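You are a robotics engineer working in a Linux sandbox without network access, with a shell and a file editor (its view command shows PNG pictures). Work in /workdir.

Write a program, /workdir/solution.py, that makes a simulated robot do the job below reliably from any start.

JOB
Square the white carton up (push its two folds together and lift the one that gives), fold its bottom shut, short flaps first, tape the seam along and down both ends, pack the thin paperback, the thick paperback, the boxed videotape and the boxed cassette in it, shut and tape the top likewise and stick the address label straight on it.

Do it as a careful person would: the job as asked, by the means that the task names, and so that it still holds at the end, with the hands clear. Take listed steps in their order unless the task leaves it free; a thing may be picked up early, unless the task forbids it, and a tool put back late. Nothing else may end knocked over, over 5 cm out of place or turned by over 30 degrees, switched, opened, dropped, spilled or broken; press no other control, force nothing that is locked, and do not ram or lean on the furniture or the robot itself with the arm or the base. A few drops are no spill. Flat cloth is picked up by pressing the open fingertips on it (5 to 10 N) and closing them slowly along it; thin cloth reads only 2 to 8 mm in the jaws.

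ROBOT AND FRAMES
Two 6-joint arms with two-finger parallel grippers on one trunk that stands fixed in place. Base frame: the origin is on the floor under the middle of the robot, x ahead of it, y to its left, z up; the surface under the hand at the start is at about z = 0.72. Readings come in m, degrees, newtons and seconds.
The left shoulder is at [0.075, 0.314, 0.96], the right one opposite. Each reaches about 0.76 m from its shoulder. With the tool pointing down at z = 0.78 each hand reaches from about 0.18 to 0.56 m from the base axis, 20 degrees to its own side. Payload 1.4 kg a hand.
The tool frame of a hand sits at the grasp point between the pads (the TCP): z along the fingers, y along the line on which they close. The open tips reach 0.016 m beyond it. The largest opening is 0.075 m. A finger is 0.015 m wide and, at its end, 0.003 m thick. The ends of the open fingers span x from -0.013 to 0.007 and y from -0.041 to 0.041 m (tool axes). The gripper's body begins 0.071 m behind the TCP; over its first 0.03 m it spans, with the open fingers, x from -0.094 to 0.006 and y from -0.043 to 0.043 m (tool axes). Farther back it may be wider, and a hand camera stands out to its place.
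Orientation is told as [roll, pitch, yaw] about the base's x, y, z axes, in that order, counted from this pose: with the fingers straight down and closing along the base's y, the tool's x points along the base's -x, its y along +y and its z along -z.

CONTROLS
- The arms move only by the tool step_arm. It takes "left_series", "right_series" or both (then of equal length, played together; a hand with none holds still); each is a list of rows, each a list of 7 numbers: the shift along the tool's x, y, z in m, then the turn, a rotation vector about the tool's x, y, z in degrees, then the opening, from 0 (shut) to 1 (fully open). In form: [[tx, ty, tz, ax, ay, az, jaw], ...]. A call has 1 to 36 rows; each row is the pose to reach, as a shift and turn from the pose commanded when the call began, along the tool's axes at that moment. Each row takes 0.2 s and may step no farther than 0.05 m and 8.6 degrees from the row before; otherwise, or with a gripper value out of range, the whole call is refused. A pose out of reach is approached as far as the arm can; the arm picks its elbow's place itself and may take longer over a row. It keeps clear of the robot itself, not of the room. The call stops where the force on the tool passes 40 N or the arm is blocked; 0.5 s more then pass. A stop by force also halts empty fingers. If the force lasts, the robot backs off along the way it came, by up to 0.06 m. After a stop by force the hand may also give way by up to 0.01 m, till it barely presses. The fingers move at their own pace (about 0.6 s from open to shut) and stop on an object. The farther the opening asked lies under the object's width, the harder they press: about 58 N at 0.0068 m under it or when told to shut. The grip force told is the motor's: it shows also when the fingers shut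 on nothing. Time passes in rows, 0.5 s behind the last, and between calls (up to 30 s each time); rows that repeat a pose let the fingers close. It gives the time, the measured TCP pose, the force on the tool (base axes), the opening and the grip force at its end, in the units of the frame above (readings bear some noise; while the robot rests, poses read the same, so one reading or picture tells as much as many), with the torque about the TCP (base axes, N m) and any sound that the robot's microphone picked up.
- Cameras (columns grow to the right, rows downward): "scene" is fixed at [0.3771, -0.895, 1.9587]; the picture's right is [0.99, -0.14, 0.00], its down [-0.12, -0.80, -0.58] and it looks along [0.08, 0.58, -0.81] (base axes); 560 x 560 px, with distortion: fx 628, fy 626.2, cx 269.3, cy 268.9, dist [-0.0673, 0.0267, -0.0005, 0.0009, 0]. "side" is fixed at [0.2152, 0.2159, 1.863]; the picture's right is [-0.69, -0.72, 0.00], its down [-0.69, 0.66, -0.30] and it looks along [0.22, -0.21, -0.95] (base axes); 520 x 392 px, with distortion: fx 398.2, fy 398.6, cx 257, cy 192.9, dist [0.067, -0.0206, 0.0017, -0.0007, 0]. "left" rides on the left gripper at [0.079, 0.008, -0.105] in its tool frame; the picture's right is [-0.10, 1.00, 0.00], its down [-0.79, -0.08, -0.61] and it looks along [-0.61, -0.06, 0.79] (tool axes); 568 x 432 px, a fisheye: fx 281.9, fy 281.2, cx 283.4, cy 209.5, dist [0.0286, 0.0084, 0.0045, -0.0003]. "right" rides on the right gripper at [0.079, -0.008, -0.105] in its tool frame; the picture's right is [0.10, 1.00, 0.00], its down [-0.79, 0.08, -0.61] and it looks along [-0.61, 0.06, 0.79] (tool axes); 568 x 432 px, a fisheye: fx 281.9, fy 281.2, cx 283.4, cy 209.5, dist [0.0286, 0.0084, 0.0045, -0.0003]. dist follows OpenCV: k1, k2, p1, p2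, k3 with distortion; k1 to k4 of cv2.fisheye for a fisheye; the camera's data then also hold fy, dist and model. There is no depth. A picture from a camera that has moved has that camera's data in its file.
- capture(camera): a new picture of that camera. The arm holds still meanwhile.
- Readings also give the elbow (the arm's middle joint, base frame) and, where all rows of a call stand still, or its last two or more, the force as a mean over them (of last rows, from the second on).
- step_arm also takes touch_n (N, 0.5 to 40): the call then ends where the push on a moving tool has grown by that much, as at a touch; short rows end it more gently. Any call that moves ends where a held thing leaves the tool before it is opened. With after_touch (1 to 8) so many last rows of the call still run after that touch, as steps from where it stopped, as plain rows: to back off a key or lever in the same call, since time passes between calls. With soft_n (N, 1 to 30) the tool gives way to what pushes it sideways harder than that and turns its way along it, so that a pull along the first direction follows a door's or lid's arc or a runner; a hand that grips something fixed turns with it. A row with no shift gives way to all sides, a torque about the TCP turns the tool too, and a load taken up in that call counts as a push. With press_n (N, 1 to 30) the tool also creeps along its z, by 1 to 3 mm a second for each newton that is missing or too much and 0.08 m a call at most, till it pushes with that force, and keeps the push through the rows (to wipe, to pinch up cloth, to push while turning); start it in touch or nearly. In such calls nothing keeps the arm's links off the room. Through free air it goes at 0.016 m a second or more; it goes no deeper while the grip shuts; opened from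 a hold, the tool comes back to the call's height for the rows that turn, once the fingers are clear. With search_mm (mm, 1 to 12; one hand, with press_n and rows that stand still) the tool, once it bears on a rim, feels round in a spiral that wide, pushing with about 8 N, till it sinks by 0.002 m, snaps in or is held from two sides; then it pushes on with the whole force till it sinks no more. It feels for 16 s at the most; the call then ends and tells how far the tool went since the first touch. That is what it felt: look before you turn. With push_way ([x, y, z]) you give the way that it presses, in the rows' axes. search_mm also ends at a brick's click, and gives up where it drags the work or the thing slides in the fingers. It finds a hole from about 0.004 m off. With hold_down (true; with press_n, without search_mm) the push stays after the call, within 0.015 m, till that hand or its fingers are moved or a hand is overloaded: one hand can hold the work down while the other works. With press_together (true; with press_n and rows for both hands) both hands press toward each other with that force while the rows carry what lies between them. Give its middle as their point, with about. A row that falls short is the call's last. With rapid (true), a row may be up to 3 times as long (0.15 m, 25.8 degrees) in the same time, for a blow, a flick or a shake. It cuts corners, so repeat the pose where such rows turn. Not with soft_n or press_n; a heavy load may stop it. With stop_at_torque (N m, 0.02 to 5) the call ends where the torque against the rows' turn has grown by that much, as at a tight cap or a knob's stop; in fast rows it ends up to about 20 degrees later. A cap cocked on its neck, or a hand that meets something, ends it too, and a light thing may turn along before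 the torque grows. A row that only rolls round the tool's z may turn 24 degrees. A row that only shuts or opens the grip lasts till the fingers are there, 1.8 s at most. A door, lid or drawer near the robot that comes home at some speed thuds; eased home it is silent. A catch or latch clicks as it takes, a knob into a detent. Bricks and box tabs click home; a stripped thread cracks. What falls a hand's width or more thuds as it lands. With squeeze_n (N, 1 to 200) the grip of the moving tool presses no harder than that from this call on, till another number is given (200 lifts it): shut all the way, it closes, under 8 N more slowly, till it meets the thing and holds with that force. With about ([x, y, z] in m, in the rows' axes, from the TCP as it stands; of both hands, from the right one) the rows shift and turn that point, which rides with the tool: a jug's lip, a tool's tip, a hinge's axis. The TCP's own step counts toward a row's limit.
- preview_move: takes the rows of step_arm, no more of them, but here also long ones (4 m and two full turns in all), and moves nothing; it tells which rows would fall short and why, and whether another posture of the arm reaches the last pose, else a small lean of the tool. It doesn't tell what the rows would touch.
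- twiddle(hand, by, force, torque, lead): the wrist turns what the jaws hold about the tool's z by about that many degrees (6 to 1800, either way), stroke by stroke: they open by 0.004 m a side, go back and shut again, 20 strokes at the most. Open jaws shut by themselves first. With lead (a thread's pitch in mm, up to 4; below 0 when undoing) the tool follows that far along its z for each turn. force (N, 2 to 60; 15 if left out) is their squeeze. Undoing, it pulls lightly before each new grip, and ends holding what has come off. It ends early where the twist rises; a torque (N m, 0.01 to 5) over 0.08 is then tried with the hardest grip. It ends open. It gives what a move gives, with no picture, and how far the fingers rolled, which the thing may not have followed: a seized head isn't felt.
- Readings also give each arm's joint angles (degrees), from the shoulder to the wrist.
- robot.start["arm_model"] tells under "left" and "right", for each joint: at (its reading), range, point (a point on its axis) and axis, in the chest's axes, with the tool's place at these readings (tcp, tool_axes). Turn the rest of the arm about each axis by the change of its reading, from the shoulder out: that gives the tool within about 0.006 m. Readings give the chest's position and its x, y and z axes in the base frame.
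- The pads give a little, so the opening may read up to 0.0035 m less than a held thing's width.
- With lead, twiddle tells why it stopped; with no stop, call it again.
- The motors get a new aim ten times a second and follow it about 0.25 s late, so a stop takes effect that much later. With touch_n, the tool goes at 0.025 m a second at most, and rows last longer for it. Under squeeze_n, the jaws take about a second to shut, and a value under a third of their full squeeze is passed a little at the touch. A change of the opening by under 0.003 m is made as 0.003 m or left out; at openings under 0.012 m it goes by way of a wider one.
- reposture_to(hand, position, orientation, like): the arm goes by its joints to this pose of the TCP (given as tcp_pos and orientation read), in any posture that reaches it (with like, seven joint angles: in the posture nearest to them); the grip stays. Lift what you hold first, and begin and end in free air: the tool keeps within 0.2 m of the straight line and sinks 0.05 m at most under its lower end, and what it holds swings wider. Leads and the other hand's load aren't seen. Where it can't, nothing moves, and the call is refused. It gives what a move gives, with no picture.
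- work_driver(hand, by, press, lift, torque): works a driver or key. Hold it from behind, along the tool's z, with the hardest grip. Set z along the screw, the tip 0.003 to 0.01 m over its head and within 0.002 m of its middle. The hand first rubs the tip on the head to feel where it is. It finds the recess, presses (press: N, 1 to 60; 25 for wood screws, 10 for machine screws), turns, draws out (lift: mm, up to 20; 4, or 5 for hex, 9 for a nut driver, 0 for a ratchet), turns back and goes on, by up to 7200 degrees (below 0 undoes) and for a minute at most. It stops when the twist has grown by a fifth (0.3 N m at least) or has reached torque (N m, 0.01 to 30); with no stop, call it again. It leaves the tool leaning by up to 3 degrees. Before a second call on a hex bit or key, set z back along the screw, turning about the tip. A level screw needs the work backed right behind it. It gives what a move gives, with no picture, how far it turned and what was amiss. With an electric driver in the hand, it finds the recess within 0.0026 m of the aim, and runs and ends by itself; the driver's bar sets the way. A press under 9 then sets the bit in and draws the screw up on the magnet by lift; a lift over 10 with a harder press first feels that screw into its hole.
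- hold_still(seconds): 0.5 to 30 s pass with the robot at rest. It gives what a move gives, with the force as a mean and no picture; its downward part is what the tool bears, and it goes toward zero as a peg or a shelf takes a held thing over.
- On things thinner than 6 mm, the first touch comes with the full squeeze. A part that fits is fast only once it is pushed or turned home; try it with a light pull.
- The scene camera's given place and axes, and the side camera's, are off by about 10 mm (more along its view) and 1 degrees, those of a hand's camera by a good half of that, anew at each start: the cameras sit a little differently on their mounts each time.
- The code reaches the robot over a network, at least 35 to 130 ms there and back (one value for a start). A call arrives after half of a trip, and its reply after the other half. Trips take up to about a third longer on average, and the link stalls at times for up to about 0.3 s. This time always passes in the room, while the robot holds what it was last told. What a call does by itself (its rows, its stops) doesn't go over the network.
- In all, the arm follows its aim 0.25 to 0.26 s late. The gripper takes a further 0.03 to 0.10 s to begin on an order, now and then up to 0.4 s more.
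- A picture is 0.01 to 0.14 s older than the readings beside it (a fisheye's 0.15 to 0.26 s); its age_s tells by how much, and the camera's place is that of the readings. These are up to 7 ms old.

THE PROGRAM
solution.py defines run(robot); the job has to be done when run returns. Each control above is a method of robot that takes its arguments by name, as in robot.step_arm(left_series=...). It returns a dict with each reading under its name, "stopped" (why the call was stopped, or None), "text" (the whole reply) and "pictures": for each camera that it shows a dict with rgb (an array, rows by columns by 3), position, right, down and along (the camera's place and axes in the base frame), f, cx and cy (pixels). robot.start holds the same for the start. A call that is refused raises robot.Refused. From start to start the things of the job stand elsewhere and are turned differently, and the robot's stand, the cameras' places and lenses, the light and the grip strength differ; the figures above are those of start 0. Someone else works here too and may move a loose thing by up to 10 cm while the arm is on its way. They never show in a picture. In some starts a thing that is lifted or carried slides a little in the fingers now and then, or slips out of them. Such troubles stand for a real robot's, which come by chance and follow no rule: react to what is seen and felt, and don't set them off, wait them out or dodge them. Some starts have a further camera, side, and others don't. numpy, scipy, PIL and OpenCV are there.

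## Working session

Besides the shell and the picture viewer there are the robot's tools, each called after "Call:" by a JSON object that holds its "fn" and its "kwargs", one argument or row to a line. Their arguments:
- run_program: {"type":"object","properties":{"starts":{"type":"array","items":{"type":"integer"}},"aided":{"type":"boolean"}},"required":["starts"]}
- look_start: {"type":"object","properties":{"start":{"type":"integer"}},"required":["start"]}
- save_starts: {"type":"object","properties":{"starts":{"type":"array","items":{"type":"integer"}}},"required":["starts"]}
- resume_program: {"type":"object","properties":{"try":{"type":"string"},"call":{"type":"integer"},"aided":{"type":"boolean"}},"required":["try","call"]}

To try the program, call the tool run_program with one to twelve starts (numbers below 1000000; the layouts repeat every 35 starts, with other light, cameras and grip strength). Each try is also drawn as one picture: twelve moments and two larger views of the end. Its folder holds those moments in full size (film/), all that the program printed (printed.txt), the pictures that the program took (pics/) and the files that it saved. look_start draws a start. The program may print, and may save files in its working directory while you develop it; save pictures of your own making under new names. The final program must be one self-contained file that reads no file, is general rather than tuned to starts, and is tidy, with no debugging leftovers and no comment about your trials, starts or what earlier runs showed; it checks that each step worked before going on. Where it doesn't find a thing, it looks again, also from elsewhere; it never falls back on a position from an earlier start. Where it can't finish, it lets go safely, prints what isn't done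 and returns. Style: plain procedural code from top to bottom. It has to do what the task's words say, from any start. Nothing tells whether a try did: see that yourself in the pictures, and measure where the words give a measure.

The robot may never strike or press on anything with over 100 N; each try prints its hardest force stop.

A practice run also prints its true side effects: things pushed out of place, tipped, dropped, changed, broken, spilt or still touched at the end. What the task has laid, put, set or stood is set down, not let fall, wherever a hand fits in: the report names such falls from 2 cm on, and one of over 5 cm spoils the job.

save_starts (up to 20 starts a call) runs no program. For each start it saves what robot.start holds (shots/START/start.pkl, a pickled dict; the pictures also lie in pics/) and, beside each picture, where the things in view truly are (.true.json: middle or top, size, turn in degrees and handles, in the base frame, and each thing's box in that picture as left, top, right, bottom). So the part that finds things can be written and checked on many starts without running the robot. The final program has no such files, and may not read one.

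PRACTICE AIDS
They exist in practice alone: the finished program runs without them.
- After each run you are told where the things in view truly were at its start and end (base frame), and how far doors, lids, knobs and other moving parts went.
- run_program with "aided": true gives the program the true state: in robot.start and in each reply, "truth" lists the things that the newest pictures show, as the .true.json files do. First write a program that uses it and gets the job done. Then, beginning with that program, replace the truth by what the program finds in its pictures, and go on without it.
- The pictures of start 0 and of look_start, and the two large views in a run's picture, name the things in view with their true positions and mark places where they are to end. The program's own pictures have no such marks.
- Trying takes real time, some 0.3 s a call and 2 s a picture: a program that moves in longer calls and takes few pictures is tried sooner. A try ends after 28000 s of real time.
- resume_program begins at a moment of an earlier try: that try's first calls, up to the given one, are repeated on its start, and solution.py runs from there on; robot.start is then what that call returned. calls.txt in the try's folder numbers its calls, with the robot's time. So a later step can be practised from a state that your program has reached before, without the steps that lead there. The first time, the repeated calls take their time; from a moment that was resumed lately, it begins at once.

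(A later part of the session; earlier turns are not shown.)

View /workdir/v/a.png

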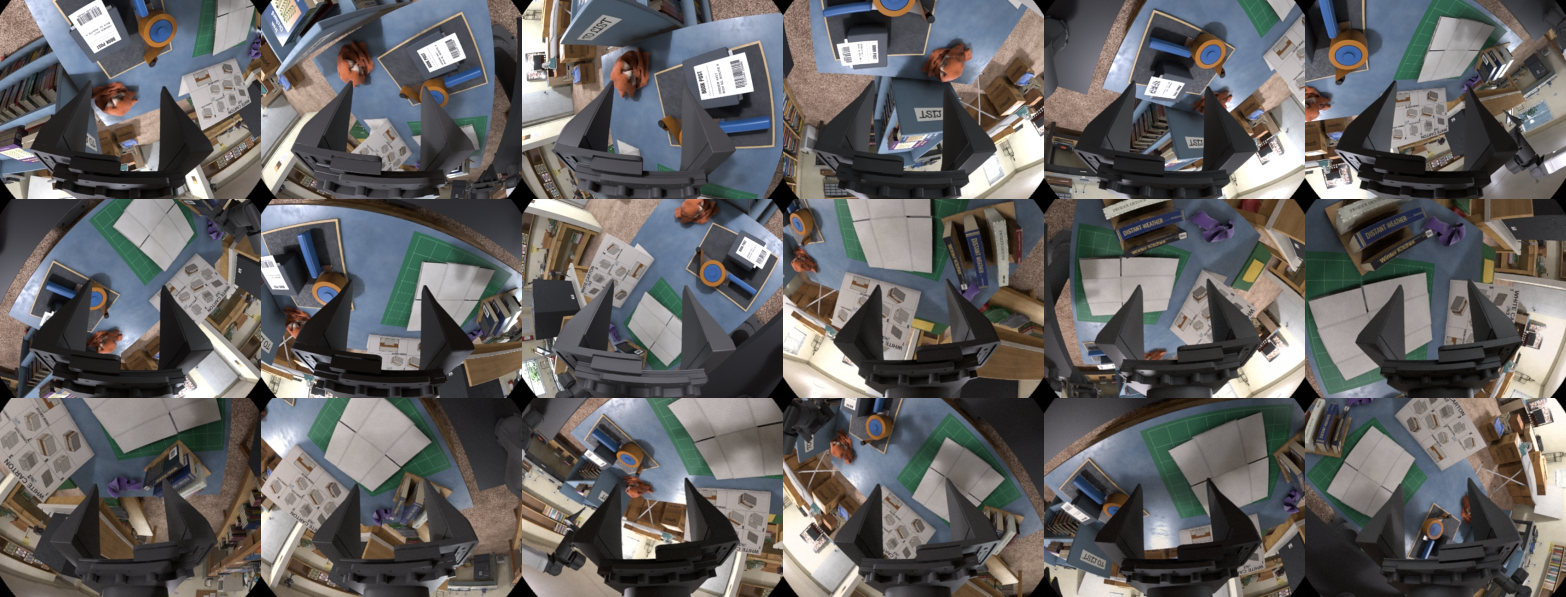

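```bash
cd /workdir; ls; cat src/base.py; cat src/move.py; cat src/cam.py
```

```text
dev.py
exp
last.sh
lg.sh
mk.sh
mont.py
pics
runs
shots
solution.py
src
st.py
start0
summ.py
two.sh
txt.sh
v
import functools
import math
import numpy as np
import cv2
from scipy.spatial.transform import Rotation, Slerp
from scipy.optimize import least_squares

HANDS = ("left", "right")
DOWN = np.diag([-1.0, 1.0, -1.0])
EX, EY, EZ = np.eye(3)
TABLE = 0.72
FINGER_END = np.array([0, 0, 0.016])
S = {}


def vec(*a):
    return np.array(a, float)


def unit(v):
    v = np.asarray(v, float)
    return v / np.linalg.norm(v)


def sind(a):
    return math.sin(math.radians(a))


def cosd(a):
    return math.cos(math.radians(a))


def rot(axis, deg):
    return Rotation.from_rotvec(unit(axis) * math.radians(deg)).as_matrix()


def rotvec(R):
    return np.degrees(Rotation.from_matrix(R).as_rotvec())


def from_rpy(rpy):
    return Rotation.from_euler("xyz", rpy, degrees=True).as_matrix() @ DOWN


def to_rpy(R):
    return Rotation.from_matrix(R @ DOWN).as_euler("xyz", degrees=True)


def axes(z, x=None, y=None):
    """Tool axes from the fingers' direction and a wish for the tool's x or y."""
    z = unit(z)
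    if x is not None:
        y = unit(np.cross(z, x))
    else:
        y = unit(np.asarray(y, float) - z * np.dot(y, z))
    return np.column_stack([np.cross(y, z), y, z])


# ---------------------------------------------------------------- arm model

JOINTS = [0, 1, 3, 4, 5, 6]


def load_arms(start):
    chest = np.array(start["chest position"])
    A = np.array(start["chest axes"]).T
    for h in HANDS:
        m = start["arm_model"][h]
        U, _, V = np.linalg.svd(A @ np.array(m["tool_axes"]).T)
        S[h] = dict(at=np.array(m["at"])[JOINTS], range=np.array(m["range"])[JOINTS],
                    point=chest + np.array(m["point"])[JOINTS] @ A.T,
                    axis=np.array([unit(A @ m["axis"][j]) for j in JOINTS]),
                    tcp=chest + A @ m["tcp"], tool=U @ V)
        S[h]["rest"] = forward(h, vec(0, 0, 90, 0, 90, 0))


def forward(h, q):
    """TCP, tool axes, joint points and joint axes at the joint angles q."""
    m = S[h]
    R, t = np.eye(3), np.zeros(3)
    points, dirs = [], []
    for a, c, d in zip(m["axis"], m["point"], np.radians(q - m["at"])):
        points.append(R @ c + t)
        dirs.append(R @ a)
        J = cv2.Rodrigues(a * d)[0]
        t = t + R @ (c - J @ c)
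        R = R @ J
    return R @ m["tcp"] + t, R @ m["tool"], np.array(points), np.array(dirs)


def solve(h, p, R):
    """Joint angles for poses, and the least room (degrees) left to a joint's limit; below 0 if out of reach."""
    m = S[h]
    tcp, R0, pts, dirs = m["rest"]
    side = dirs[0, 2]
    wrist = vec(pts[4, 0], pts[4, 1], pts[5, 2])
    W = np.asarray(p) + R @ (R0.T @ (wrist - tcp)) - pts[0]
    psi = np.arctan2(W[..., 1], W[..., 0])
    M = R @ R0.T
    c, s = np.cos(psi)[..., None], np.sin(psi)[..., None]
    r0, r1, r2 = c * M[..., 0, :] + s * M[..., 1, :], c * M[..., 1, :] - s * M[..., 0, :], M[..., 2, :]
    pitch, yaw, roll = np.arctan2(-r2[..., 0], r0[..., 0]), np.arcsin(np.clip(r1[..., 0], -1, 1)), np.arctan2(-r1[..., 2], r1[..., 1])
    link = wrist[0] - pts[3, 0]
    x = np.hypot(W[..., 0], W[..., 1]) - link * np.cos(pitch) - (pts[1, 0] - pts[0, 0])
    z = W[..., 2] + link * np.sin(pitch) - (pts[1, 2] - pts[0, 2])
    upper, fore = pts[2, 2] - pts[1, 2], (pts[3] - pts[2])[[0, 2]]
    lower, reach = np.linalg.norm(fore), np.hypot(x, z)
    cos = (reach ** 2 - upper ** 2 - lower ** 2) / (2 * upper * lower)
    bend = np.arccos(np.clip(cos, -1, 1))
    q2 = np.arctan2(x, z) - np.arctan2(lower * np.sin(bend), upper + lower * np.cos(bend))
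    q3 = bend + math.atan2(fore[1], fore[0])
    q = np.degrees(np.stack([side * psi, q2, q3, pitch - q2 - q3 + math.pi / 2, math.pi / 2 - side * yaw, side * roll], -1))
    lo, hi = m["range"].T
    room = np.minimum(np.minimum(q - lo, hi - q).min(-1), np.degrees(bend) - 20)
    return q, np.where(cos > 1, -20 - 100 * (cos - 1), room)


# ---------------------------------------------------------------- room for a hand

def line(a, b, n, radius):
    return np.c_[np.linspace(a, b, n), np.full(n, radius)]


@functools.lru_cache(None)
def hand_balls(jaw):
    """Balls (x, y, z, radius) in the tool frame that outline a hand."""
    w, parts = jaw * 0.0375, []
    for s in (-1, 1):
        for x0, x1, x2 in ((0.007, 0.007, 0.005), (0.001, -0.013, -0.035), (-0.005, -0.033, -0.075)):
            parts += [line((x0, s * (w + 0.0023), 0.016), (x1, s * (w + 0.009), -0.014), 4, 0),
                      line((x1, s * (w + 0.009), -0.014), (x2, s * (w + 0.028), -0.06), 5, 0),
                      line((x0, s * w, 0.016), (x2, s * w, -0.06), 5, 0)]
    parts += [line((-0.088, y, -0.08), (-0.008, y, -0.08), 5, 0.016) for y in (-0.03, 0, 0.03)]
    parts += [line((-0.044, 0, -0.11), (-0.044, 0, -0.19), 4, 0.032), line((0, 0, -0.124), (0.07, 0, -0.122), 6, 0.007),
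              line((0.086, 0, -0.118), (0.086, 0, -0.118), 1, 0.022)]
    return np.vstack(parts)


def arm_balls(h, p, R, jaw, q=None):
    """Balls in the base frame that outline the hand, what it holds, the wrist and the forearm."""
    balls = np.vstack([hand_balls(round(jaw, 1))] + S[h].get("load", []))
    _, _, points, dirs = forward(h, solve(h, p, R)[0] if q is None else q)
    wrist, up = p + R @ vec(-0.044, 0, -0.166), dirs[4] * S[h]["rest"][3][4, 2]
    return np.vstack([np.c_[p + balls[:, :3] @ R.T, balls[:, 3]], line(wrist + 0.05 * up, wrist + 0.08 * up, 2, 0.045),
                      line(points[3], wrist + 0.06 * up, 3, 0.04), line(points[2], points[3], 7, 0.042)])


def box(centre, size, R=np.eye(3)):
    return np.asarray(centre, float), np.asarray(size, float) / 2, R


def gap(balls, boxes):
    """The least distance from balls to boxes; below 0 where they overlap."""
    least = 1.0
    for centre, half, R in boxes:
        q = np.abs((balls[:, :3] - centre) @ R) - half
        least = min(least, (np.linalg.norm(np.maximum(q, 0), axis=1) + np.minimum(q.max(1), 0) - balls[:, 3]).min())
    return least


def between(a, b):
    """The least distance between two sets of balls."""
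    return (np.linalg.norm(a[:, None, :3] - b[None, :, :3], axis=2) - a[:, None, 3] - b[None, :, 3]).min()


# ---------------------------------------------------------------- moving

def note(r):
    S["last"] = r
    for h in HANDS:
        if h + "_tcp_pos" in r:
            S[h]["p"] = np.array(r[h + "_tcp_pos"])
            S[h]["R"] = from_rpy(r[h + "_orientation"])
            S[h]["q"] = np.array(r[h + "_joint angles"])[JOINTS]
            S[h]["width"] = r[h + "_width"]
            S[h]["force"] = np.array(r[h + "_wrist_force"])
    return r


def begin(robot):
    S["robot"] = robot
    S["room"] = {"table": [box((0.6, 0, TABLE - 0.05), (0.75, 2, 0.1)), box((-0.1, 0, 0.72), (0.4, 0.8, 0.4))]}
    load_arms(robot.start)
    note(robot.start)
    for h in HANDS:
        S[h]["aim"] = (S[h]["p"].copy(), S[h]["R"].copy())
        S[h]["jaw"] = min(1.0, S[h]["width"] / 0.075)


def blend(a, b, t):
    return a[0] + t * (b[0] - a[0]), a[1] @ Rotation.from_rotvec(t * Rotation.from_matrix(a[1].T @ b[1]).as_rotvec()).as_matrix()


def within_reach(h, p, R, margin=4.0):
    """The axes R, pitched as little as needed for the arm to reach p."""
    if solve(h, p, R)[1] >= margin:
        return R
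    pitches = np.array(sorted(range(-70, 71), key=abs))
    across = unit(np.cross(EZ, p - S[h]["point"][0]))
    choices = Rotation.from_rotvec(np.radians(pitches)[:, None] * across).as_matrix() @ R
    room = solve(h, p, choices)[1]
    return choices[np.argmax(np.minimum(room, margin))]


def play(tracks, **options):
    """Runs rows of absolute (position, axes, jaw) for one or both hands."""
    n = len(next(iter(tracks.values())))
    for k in range(0, n, 36):
        series = {}
        for h, track in tracks.items():
            p0, R0 = S[h]["aim"]
            series[h + "_series"] = [[float(v) for v in np.r_[R0.T @ (p - p0), rotvec(R0.T @ R), jaw]]
                                     for p, R, jaw in track[k:k + 36]]
        r = note(S["robot"].step_arm(**series, **options))
        if not r["stopped"] and "out of reach" in r["text"]:
            r["stopped"] = "out of reach"
        for h, track in tracks.items():
            p, R, S[h]["jaw"] = track[k:k + 36][-1]
            S[h]["aim"] = (p, R)
        if r["stopped"]:
            for h in HANDS if "passed its limit" in r["stopped"] else tracks:
                S[h]["aim"] = (S[h]["p"].copy(), S[h]["R"].copy())
            break
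    return r


def rows(ways, step, turn):
    """Cuts lists of way points, one list for each hand, into rows that are short enough."""
    now = {h: (*S[h]["aim"], S[h]["jaw"]) for h in ways}
    tracks = {h: [] for h in ways}
    for k in range(max(len(w) for w in ways.values())):
        to = {}
        for h, w in ways.items():
            given = (tuple(w[k]) + (None, None))[:3] if k < len(w) else (None, None, None)
            to[h] = tuple(old if new is None else new for old, new in zip(now[h], given))
        n = max(max(1, math.ceil(np.linalg.norm(to[h][0] - now[h][0]) / step - 1e-6),
                    math.ceil(np.linalg.norm(rotvec(now[h][1].T @ to[h][1])) / turn - 1e-6)) for h in ways)
        for h in ways:
            tracks[h] += [(*blend(now[h], to[h], (i + 1) / n), to[h][2]) for i in range(n)]
        now = to
    return tracks


def go(left=None, right=None, step=0.03, turn=7.0, rest=0, **options):
    """Moves through lists of way points (position, axes, jaw); None keeps a part as it is."""
    ways = {h: w if isinstance(w, list) else [w] for h, w in (("left", left), ("right", right)) if w is not None}
    tracks = {h: [(p, within_reach(h, p, R), jaw) for p, R, jaw in track] for h, track in rows(ways, step, turn).items()}
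    return play({h: track + track[-1:] * rest for h, track in rows(tracks, 0.048, 8.4).items()}, **options)


def other(h):
    return HANDS[1 - HANDS.index(h)]


def obstacles():
    return [b for boxes in S["room"].values() for b in boxes]


def route(h, goal, margin=0.025):
    """Way points to a pose along straight lines of the joints, with a detour where something is in the way."""
    jaw, boxes = max(S[h]["jaw"], goal[2]), obstacles()
    fellow = arm_balls(other(h), *S[other(h)]["aim"], S[other(h)]["jaw"])[::2]

    def clearance(q):
        balls = arm_balls(h, *forward(h, q)[:2], jaw, q)
        return min(gap(balls, boxes), between(balls[::2], fellow) - 0.02)

    def joints(p, R, up=0.0, back=0.0):
        p = p + up * EZ + back * unit((S[h]["point"][0] - p) * vec(1, 1, 0))
        low, high = S[h]["range"].T
        return np.clip(solve(h, p, within_reach(h, p, R, 8))[0], low + 5, high - 5)

    a, b = S[h]["aim"], (goal[0], within_reach(h, *goal[:2]))
    qa, qb = solve(h, *a)[0], solve(h, *b)[0]
    ca, cb = min(margin, clearance(qa)), min(margin, clearance(qb))
    detours = [[]]
    for up, back in ((0.04, 0), (0.08, 0), (0.08, 0.06), (0.13, 0.03), (0.13, 0.1), (0.2, 0.06), (0.2, 0.14), (0.27, 0.1)):
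        ua, ub = joints(*a, up, back * 0.5), joints(*b, up, back * 0.5)
        detours += [[ub], [ua], [ua, ub], [ua, joints(*blend(a, b, 0.5), up * 1.3, back), ub]]
    best = (-1.0, None)
    for via in detours:
        stops = [qa] + via + [qb]
        path = np.vstack([np.linspace(p, q, 2 + int(np.abs(q - p).max() / 5))[1:] for p, q in zip(stops, stops[1:])])
        worst = 0.0
        for i in np.random.default_rng(0).permutation(len(path)):
            need = min(margin, ca + 0.0006 * np.abs(path[i] - qa).max(), cb + 0.0006 * np.abs(path[i] - qb).max())
            worst = min(worst, clearance(path[i]) - need)
            if worst < best[0]:
                break
        if worst > best[0]:
            best = (worst, path)
        if worst > -0.002:
            break
    return [forward(h, q)[:2] + (goal[2],) for q in best[1][:-1]] + [b + (goal[2],)]


def travel(h, goal, **options):
    return go(**{h: route(h, goal)}, step=0.045, turn=8.0, **options)


def tip(p, R, jaw=None):
    """The way point that puts the middle of the finger ends at p."""
    return (np.asarray(p) - R @ vec(-0.003, 0, 0.016), R, jaw)


STIFF = vec(250, 320, 300, 17, 14, 8)


def leaning(h, way, force, at=None):
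    """The way point to command so that the hand stays at `way` while it pushes with `force` at the point `at`."""
    p, R = way[:2]
    q, _ = solve(h, p, R)
    _, _, points, dirs = forward(h, q)
    at = p + R @ vec(0, 0, 0.016) if at is None else at
    torque = np.cross(dirs, at - points) @ force
    p0, R0, _, _ = forward(h, q)
    p1, R1, _, _ = forward(h, q + np.degrees(torque / STIFF) + S[h].get("bias", 0))
    return (p + p1 - p0, R1 @ R0.T @ R) + tuple(way[2:])


def settle(most=0.025, times=2, **ways):
    """Commands beyond way points by what the soft arms lack, till the fingertips are there."""
    for _ in range(times):
        moves = {}
        for h, (p, R, jaw) in ways.items():
            lack = p + R @ FINGER_END - S[h]["p"] - S[h]["R"] @ FINGER_END
            beyond = S[h]["aim"][0] + 0.9 * lack - p
            if np.linalg.norm(lack) > 0.0025:
                moves[h] = (p + beyond * min(1.0, most / np.linalg.norm(beyond)), S[h]["aim"][1], jaw)
        if not moves:
            return
        go(**moves, step=0.012)


def steady(h, way, times=2):
    """Learns by how much the joints sag at a way point, and commands that much beyond it."""
    for _ in range(times):
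        S[h]["bias"] = np.clip(S[h].get("bias", 0) + 0.85 * (solve(h, *way[:2])[0] - solve(h, S[h]["p"], S[h]["R"])[0]), -12, 12)
        go(**{h: leaning(h, way, np.zeros(3))}, step=0.015, rest=1)


# ---------------------------------------------------------------- cameras

def camera(pic):
    """A picture with its lens and its place."""
    return dict(rgb=np.asarray(pic["rgb"]), at=np.array(pic["position"], float),
                R=np.column_stack([pic["right"], pic["down"], pic["along"]]).astype(float),
                f=vec(pic["f"], pic.get("fy", pic["f"])), c=vec(pic["cx"], pic["cy"]),
                dist=np.array(pic.get("dist", [0] * 5), float), fisheye="fish" in str(pic.get("model", "")))


def project(cam, points):
    """Pixels of points in the base frame; far outside the picture for what the lens cannot see."""
    P = (np.asarray(points, float) - cam["at"]) @ cam["R"]
    side = np.maximum(np.hypot(P[..., 0], P[..., 1]), 1e-9)
    k = cam["dist"]
    if cam["fisheye"]:
        a = np.arctan2(side, P[..., 2])
        s = a * a
        xy = P[..., :2] * (a * (1 + s * (k[0] + s * (k[1] + s * (k[2] + s * k[3])))) / side)[..., None]
        seen = a < 1.15
    else:
        x, y = (P[..., i] / np.maximum(P[..., 2], 1e-6) for i in (0, 1))
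        s = np.minimum(x * x + y * y, 4.0)
        g = 1 + s * (k[0] + s * (k[1] + s * k[4]))
        xy = np.stack([x * g + 2 * k[2] * x * y + k[3] * (s + 2 * x * x), y * g + k[2] * (s + 2 * y * y) + 2 * k[3] * x * y], -1)
        seen = side < 1.1 * P[..., 2]
    return np.where(seen[..., None], xy * cam["f"] + cam["c"], -1e4)


def rays(cam, pixels):
    """Directions in the base frame of the lines of sight through pixels."""
    K = np.array([[cam["f"][0], 0, cam["c"][0]], [0, cam["f"][1], cam["c"][1]], [0, 0, 1]])
    px = np.asarray(pixels, float).reshape(-1, 1, 2)
    xy = (cv2.fisheye.undistortPoints(px, K, cam["dist"][:4]) if cam["fisheye"] else cv2.undistortPoints(px, K, cam["dist"]))[:, 0]
    d = np.c_[xy, np.ones(len(xy))] @ cam["R"].T
    return d / np.linalg.norm(d, axis=1, keepdims=True)


def on_plane(cam, pixels, z):
    d = rays(cam, pixels)
    return cam["at"] + d * ((z - cam["at"][2]) / d[:, 2])[:, None]


def sample(cam, points, image=None):
    """The picture's colours at a grid of points, and where they are in view."""
    image = cam["rgb"] if image is None else image
    px = project(cam, points).astype(np.float32)
    inside = (px[..., 0] > 0) & (px[..., 1] > 0) & (px[..., 0] < image.shape[1] - 1) & (px[..., 1] < image.shape[0] - 1)
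    return cv2.remap(image, px[..., 0], px[..., 1], cv2.INTER_LINEAR), inside


def grid(origin, across, down, shape):
    """Points of a flat grid: origin + column * across + row * down."""
    rows, cols = np.mgrid[:shape[0], :shape[1]]
    return np.asarray(origin) + cols[..., None] * np.asarray(across) + rows[..., None] * np.asarray(down)
```

```bash
cd /workdir; cat src/dbg.py; cat exp/lib.py; cat exp/e18.py; cat mk.sh; cat dev.py; cat st.py
```

```text
# ---------------------------------------------------------------- debugging
import pickle as _pickle, base64 as _b64, zlib as _zlib
np.set_printoptions(precision=4, suppress=True, linewidth=200)
_shots = [0]
_RESUME = None


def log(*a):
    with open("log.txt", "a") as f:
        print(*a, file=f)


def show(tag, hands=HANDS):
    r = S["last"]
    out = f"[{tag}] t={r.get('time')} {(r.get('stopped') or '')[:70]}"
    for h in hands:
        m = S[h]
        out += f"\n   {h[0]} p={m['p']} err={np.round((m['p'] - m['aim'][0]) * 1000)} rerr={np.round(rotvec(m['R'] @ m['aim'][1].T))} F={m['force']} w={m['width']} q={np.round(m['q'])}"
    log(out)


def snap(cam, tag=""):
    return S["robot"].capture(camera=cam)


def truth():
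    return S["truth"]


def tt(tag=""):
    out = f"   T {tag} t={S['last'].get('time')}:"
    parts = []
    for n, t in truth().items():
        if not t.get("fresh"):
            continue
        if n == "white carton":
            out += f" C{t['centre']} yaw {t['yaw']} tilt {t['tilt']};"
        elif "now" in t:
            w = n.split()
            parts.append(f"{w[3][0]}{w[2][0]}={t['now']:g}")
    log(out, " ".join(sorted(parts)))


class _Proxy:
    def __init__(self, robot, n):
        self._r, self.n, self.start, self.Refused = robot, n, robot.start, robot.Refused

    def __getattr__(self, name):
        f = getattr(self._r, name)

        def call(**kw):
            _save()
            r = f(**kw)
            self.n += 1
            _seen(r)
            if name == "capture":
                _pickle.dump(dict(r=r, state={h: dict(S[h]) for h in HANDS}), open(f"cap_{self.n:04d}_{kw['camera']}.pkl", "wb"))
            elif r.get("stopped") and "as much as was asked" not in r["stopped"]:
                log("   !! call", self.n, name, r["stopped"][:150])
            if "sound" in r.get("text", "") or "heard" in r.get("text", ""):
                log("   ~~ call", self.n, [l for l in r["text"].split("\n") if "sound" in l or "heard" in l])
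            return r
        return call


def _seen(r):
    for t in S.setdefault("truth", {}).values():
        t["fresh"] = False
    for t in r.get("truth") or []:
        S["truth"][t["name"]] = dict(t, fresh=True)


def _save():
    st = {k: v for k, v in S.items() if k != "robot"}
    st["last"] = {k: v for k, v in st["last"].items() if k != "pictures"}
    with open("states.pkl", "ab") as f:
        _pickle.dump((S["robot"].n, st), f)


def mark(name):
    _save()
    log("#### mark", name, "call", S["robot"].n, "t", S["last"].get("time"))


_begin = begin
def begin(robot):
    if _RESUME:
        n, st = _pickle.loads(_zlib.decompress(_b64.b64decode(_RESUME)))
        S.update(st)
        for h in HANDS:
            S[h]["rest"] = forward(h, vec(0, 0, 90, 0, 90, 0))
        S.setdefault("room", {"table": [box((0.6, 0, TABLE - 0.05), (0.75, 2, 0.1)), box((-0.1, 0, 0.72), (0.4, 0.8, 0.4))]})
        S["robot"] = _Proxy(robot, n)
        note(robot.start)
    else:
        _begin(_Proxy(robot, 0))
    _seen(robot.start)
    return S["robot"]


def frame(az):
    d = rot(EZ, az) @ EX
    return np.column_stack([d, np.cross(EZ, d), EZ])


def on_flap(c, F, k, th, rho=0.055, off=0.0, out=0.0):
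    o = F @ [EX, EY, -EX, -EY][k]
    up, nrm = cosd(th) * EZ - sind(th) * o, cosd(th) * o + sind(th) * EZ
    return c + o * (0.11, 0.075)[k % 2] + up * rho + nrm * (0.0035 + out) + F[:, (k + 1) % 2] * off


def tool(F, yaw, tx, ty):
    z = -unit(F @ vec(math.tan(math.radians(tx)), math.tan(math.radians(ty)), 1))
    return axes(z, x=F @ rot(EZ, yaw) @ EX)


def rim():
    """centre of the upper rim and frame of the standing carton, from the truth"""
    t = truth()["white carton"]
    az = (t["yaw"] - 35) % 180 + 35
    F = frame(az)
    w = vec(*t["centre"])
    s = 1 if t["yaw"] % 360 > 180 + 35 or t["yaw"] % 360 < 35 else -1
    a = truth()['white carton left wall']['now']
    return w - (F[:, 1] * sind(a) + F[:, 0] * cosd(a)) * 0.0768 * s + 0.063 * EZ, F


def end(p, R, jaw, side):
    """way point with the outer corner of one finger end at p"""
    return (np.asarray(p) - R @ vec(0.001, side * (jaw * 0.0375 + 0.0023), 0.016), R, jaw)


def up(w, dz):
    return (w[0] + dz * EZ,) + tuple(w[1:])


def flap_box(c, F, k, th):
    o = F @ [EX, EY, -EX, -EY][k]
    along, nrm = cosd(th) * EZ - sind(th) * o, cosd(th) * o + sind(th) * EZ
    centre = c + o * (0.1118, 0.0768)[k % 2] + along * 0.0375 - (0.0035, 0)[k % 2] * EZ
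    return box(centre, (0.075, (0.144, 0.22)[k % 2], 0.0035), np.column_stack([along, np.cross(nrm, along), nrm]))


def wall_box(c, F, k):
    o = F @ [EX, EY, -EX, -EY][k]
    return box(c + o * (0.1118, 0.0768)[k % 2] - 0.1 * EZ, (0.2, (0.157, 0.227)[k % 2], 0.0035), np.column_stack([EZ, np.cross(o, EZ), o]))


def pinch(c, F, k, th, lam, off, rho, jaw, xw):
    """way point: fingers straddle flap k, in its plane, leaning by lam toward +off; xw: wish for tool x"""
    o, e = F @ [EX, EY, -EX, -EY][k], F[:, (k + 1) % 2]
    along, nrm = cosd(th) * EZ - sind(th) * o, cosd(th) * o + sind(th) * EZ
    z = -(cosd(lam) * along + sind(lam) * e)
    R = axes(z, y=nrm)
    if R[:, 0] @ (cosd(lam) * e - sind(lam) * along) * xw < 0:
        R = axes(z, y=-nrm)
    return (c + o * (0.1118, 0.0768)[k % 2] - (0.0035, 0)[k % 2] * EZ + along * rho + e * off, R, jaw)


def rep(tag, c, F, hands=HANDS):
    tt(tag)
    for h in hands:
        t = S[h]
        log("     ", h[0], "tip", np.round(1000 * F.T @ (t["p"] + 0.016 * t["R"][:, 2] - c)), "err", np.round(1000 * F.T @ (t["p"] - t["aim"][0])),
            "rerr", np.round(F.T @ rotvec(t["R"] @ t["aim"][1].T)), "F", np.round(F.T @ t["force"], 1), "w", t["width"])


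ROLLER = vec(0.234, -0.033, 0.002)


def gun_grip(flip, gamma=90, x=0.04):
    z, y = vec(cosd(gamma), 0, -sind(gamma)), EY * (-1 if flip else 1)
    return vec(x, 0, -0.006), np.column_stack([np.cross(y, z), y, z])


def gun_load(G):
    b = np.vstack([line((-0.05, 0, 0), (0.05, 0, 0), 5, 0.02), line((0.16, -0.02, 0), (0.234, -0.03, 0), 3, 0.022)]
                  + [[0.129 + 0.025 * cosd(a), 0.027 + 0.025 * sind(a), 0, 0.03] for a in range(0, 360, 60)])
    return [np.c_[(b[:, :3] - G[0]) @ G[1], b[:, 3]]]


def gun_way(roller, F, beta, G):
    d = F[:, 0]
    X, Y = -EZ * cosd(beta) - d * sind(beta), -d * cosd(beta) + EZ * sind(beta)
    Rg = np.column_stack([X, Y, np.cross(X, Y)])
    return (roller + Rg @ (G[0] - ROLLER), Rg @ G[1], 0)


def tg(tag):
    g = truth()["blue tape gun"]
    log("   G", tag, g["fresh"], g["centre"], g["yaw"], g["tilt"], g["handles"], "w", S["right"]["width"], "F", S["right"]["force"], "err", np.round(1000 * (S["right"]["p"] - S["right"]["aim"][0])), "q", np.round(S["right"]["q"]))


def true_grip():
    """the hand's pose in the gun's frame, from the truth"""
    g, r = truth()["blue tape gun"], S["right"]
    h = vec(*g["handles"][0]); u = unit(vec(*g["centre"]) - h)
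    y = -r["R"][:, 1]; y = unit(y - u * (y @ u))
    Rg = np.column_stack([u, y, np.cross(u, y)]) @ rot(EZ, -math.degrees(math.atan2(0.018, 0.0925)))
    return Rg.T @ (r["p"] - h), Rg.T @ r["R"]


def roller(G):
    r = S["right"]
    return r["p"] + r["R"] @ G[1].T @ (ROLLER - G[0])


SURVEY = [(-21, 10, 85, 75, 70, -5), (-17, 13, 74, 75, 88, -79), (10, -2, 122, 27, 125, -71), (5, 15, 70, 80, 100, 80), (13, -30, 120, 73, 93, 69),
          (22, -15, 115, 52, 65, 5), (35, -8, 87, 78, 79, 77), (47, 7, 103, 64, 92, 35), (46, -1, 70, 76, 127, -87)]


def run(robot):
    robot = begin(robot)
    for ql, qr in zip(SURVEY[::-1], SURVEY):
        ways = {h: [forward(h, q)[:2] + (1.0,) for q in np.linspace(solve(h, *S[h]["aim"])[0], to, 7)[1:]] for h, to in zip(HANDS, (ql, qr))}
        go(**ways, step=0.045, turn=8, rest=2); show("pose")
        snap("left"); snap("right")
    snap("scene"); mark("surveyed")
#!/bin/bash
# usage: [RES=run:call] mk.sh exp/file.py [more src names]
f=$1; shift
cat src/base.py src/move.py > solution.py
for s in "$@"; do cat src/$s.py >> solution.py; done
cat src/dbg.py >> solution.py
if [ -n "$RES" ]; then python3 - >> solution.py <<P
import pickle,glob,base64,zlib
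run,call="$RES".split(':')
d=glob.glob('runs/'+run+'*')[0]; best=None
with open(d+'/states.pkl','rb') as f:
    while True:
        try: n,st=pickle.load(f)
        except EOFError: break
        if n==int(call) and (best is None or True): best=(n,st)
assert best
print('_RESUME = "%s"'%base64.b64encode(zlib.compress(pickle.dumps(best))).decode())
P
fi
cat $f >> solution.py
python3 -c "import ast;ast.parse(open('solution.py').read())"
import pickle,glob,sys
exec(open('/workdir/src/base.py').read()); exec(open('/workdir/src/move.py').read())
np.set_printoptions(precision=4, suppress=True, linewidth=200)
def start(s): return pickle.load(open(f'/workdir/shots/{s}/start.pkl','rb'))
def calls(d):
    out=[]
    with open(d+'/calls.pkl','rb') as f:
        while True:
            try: out.append(pickle.load(f))
            except EOFError: return out
def lastrun(k=-1): return sorted(glob.glob('/workdir/runs/*'))[k]
load_arms(start(9))
exec(open('/workdir/src/cam.py').read())
from mont import mont
def caps(run=None,cam=''):
    run=glob.glob('/workdir/runs/'+run+'*')[0] if run else lastrun()
    out=[]
    for f in sorted(glob.glob(run+f'/cap_*{cam}.pkl')):
        d=pickle.load(open(f,'rb')); (n,p),=d['r']['pictures'].items()
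        c=camera(p); c.update(name=n,state=d['state'],truth={t['name']:t for t in d['r'].get('truth') or []},file=f); out.append(c)
    return out
def bgr(i): return np.ascontiguousarray(i[...,::-1])
import json
def true_things(s):
    out={}
    for f in sorted(glob.glob(f'/workdir/shots/{s}/pics/*.true.json')):
        for t in json.load(open(f))['things']: out[t['name']]=t
    return out
import pickle,glob,sys,os
exec(open('/workdir/dev.py').read()); exec(open('/workdir/exp/lib.py').read())
def states(run=None):
    d=glob.glob('/workdir/runs/'+run+'*')[0] if run else lastrun(); out={}
    with open(d+'/states.pkl','rb') as f:
        while True:
            try: n,t=pickle.load(f); out[n]=t
            except EOFError: return out
if __name__=='__main__':
    T=states(sys.argv[1]); c=vec(0.448,-0.004,0.922); F=frame(126)
    for n in map(int,sys.argv[2:]):
        for h in HANDS:
            t=T[n][h]; print(n,h[0],'tip',np.round(1000*F.T@(t['p']+0.016*t['R'][:,2]-c)),'err',np.round(1000*F.T@(t['p']-t['aim'][0])),'rerr',np.round(F.T@rotvec(t['R']@t['aim'][1].T)),'F',np.round(F.T@t['force'],1))
```

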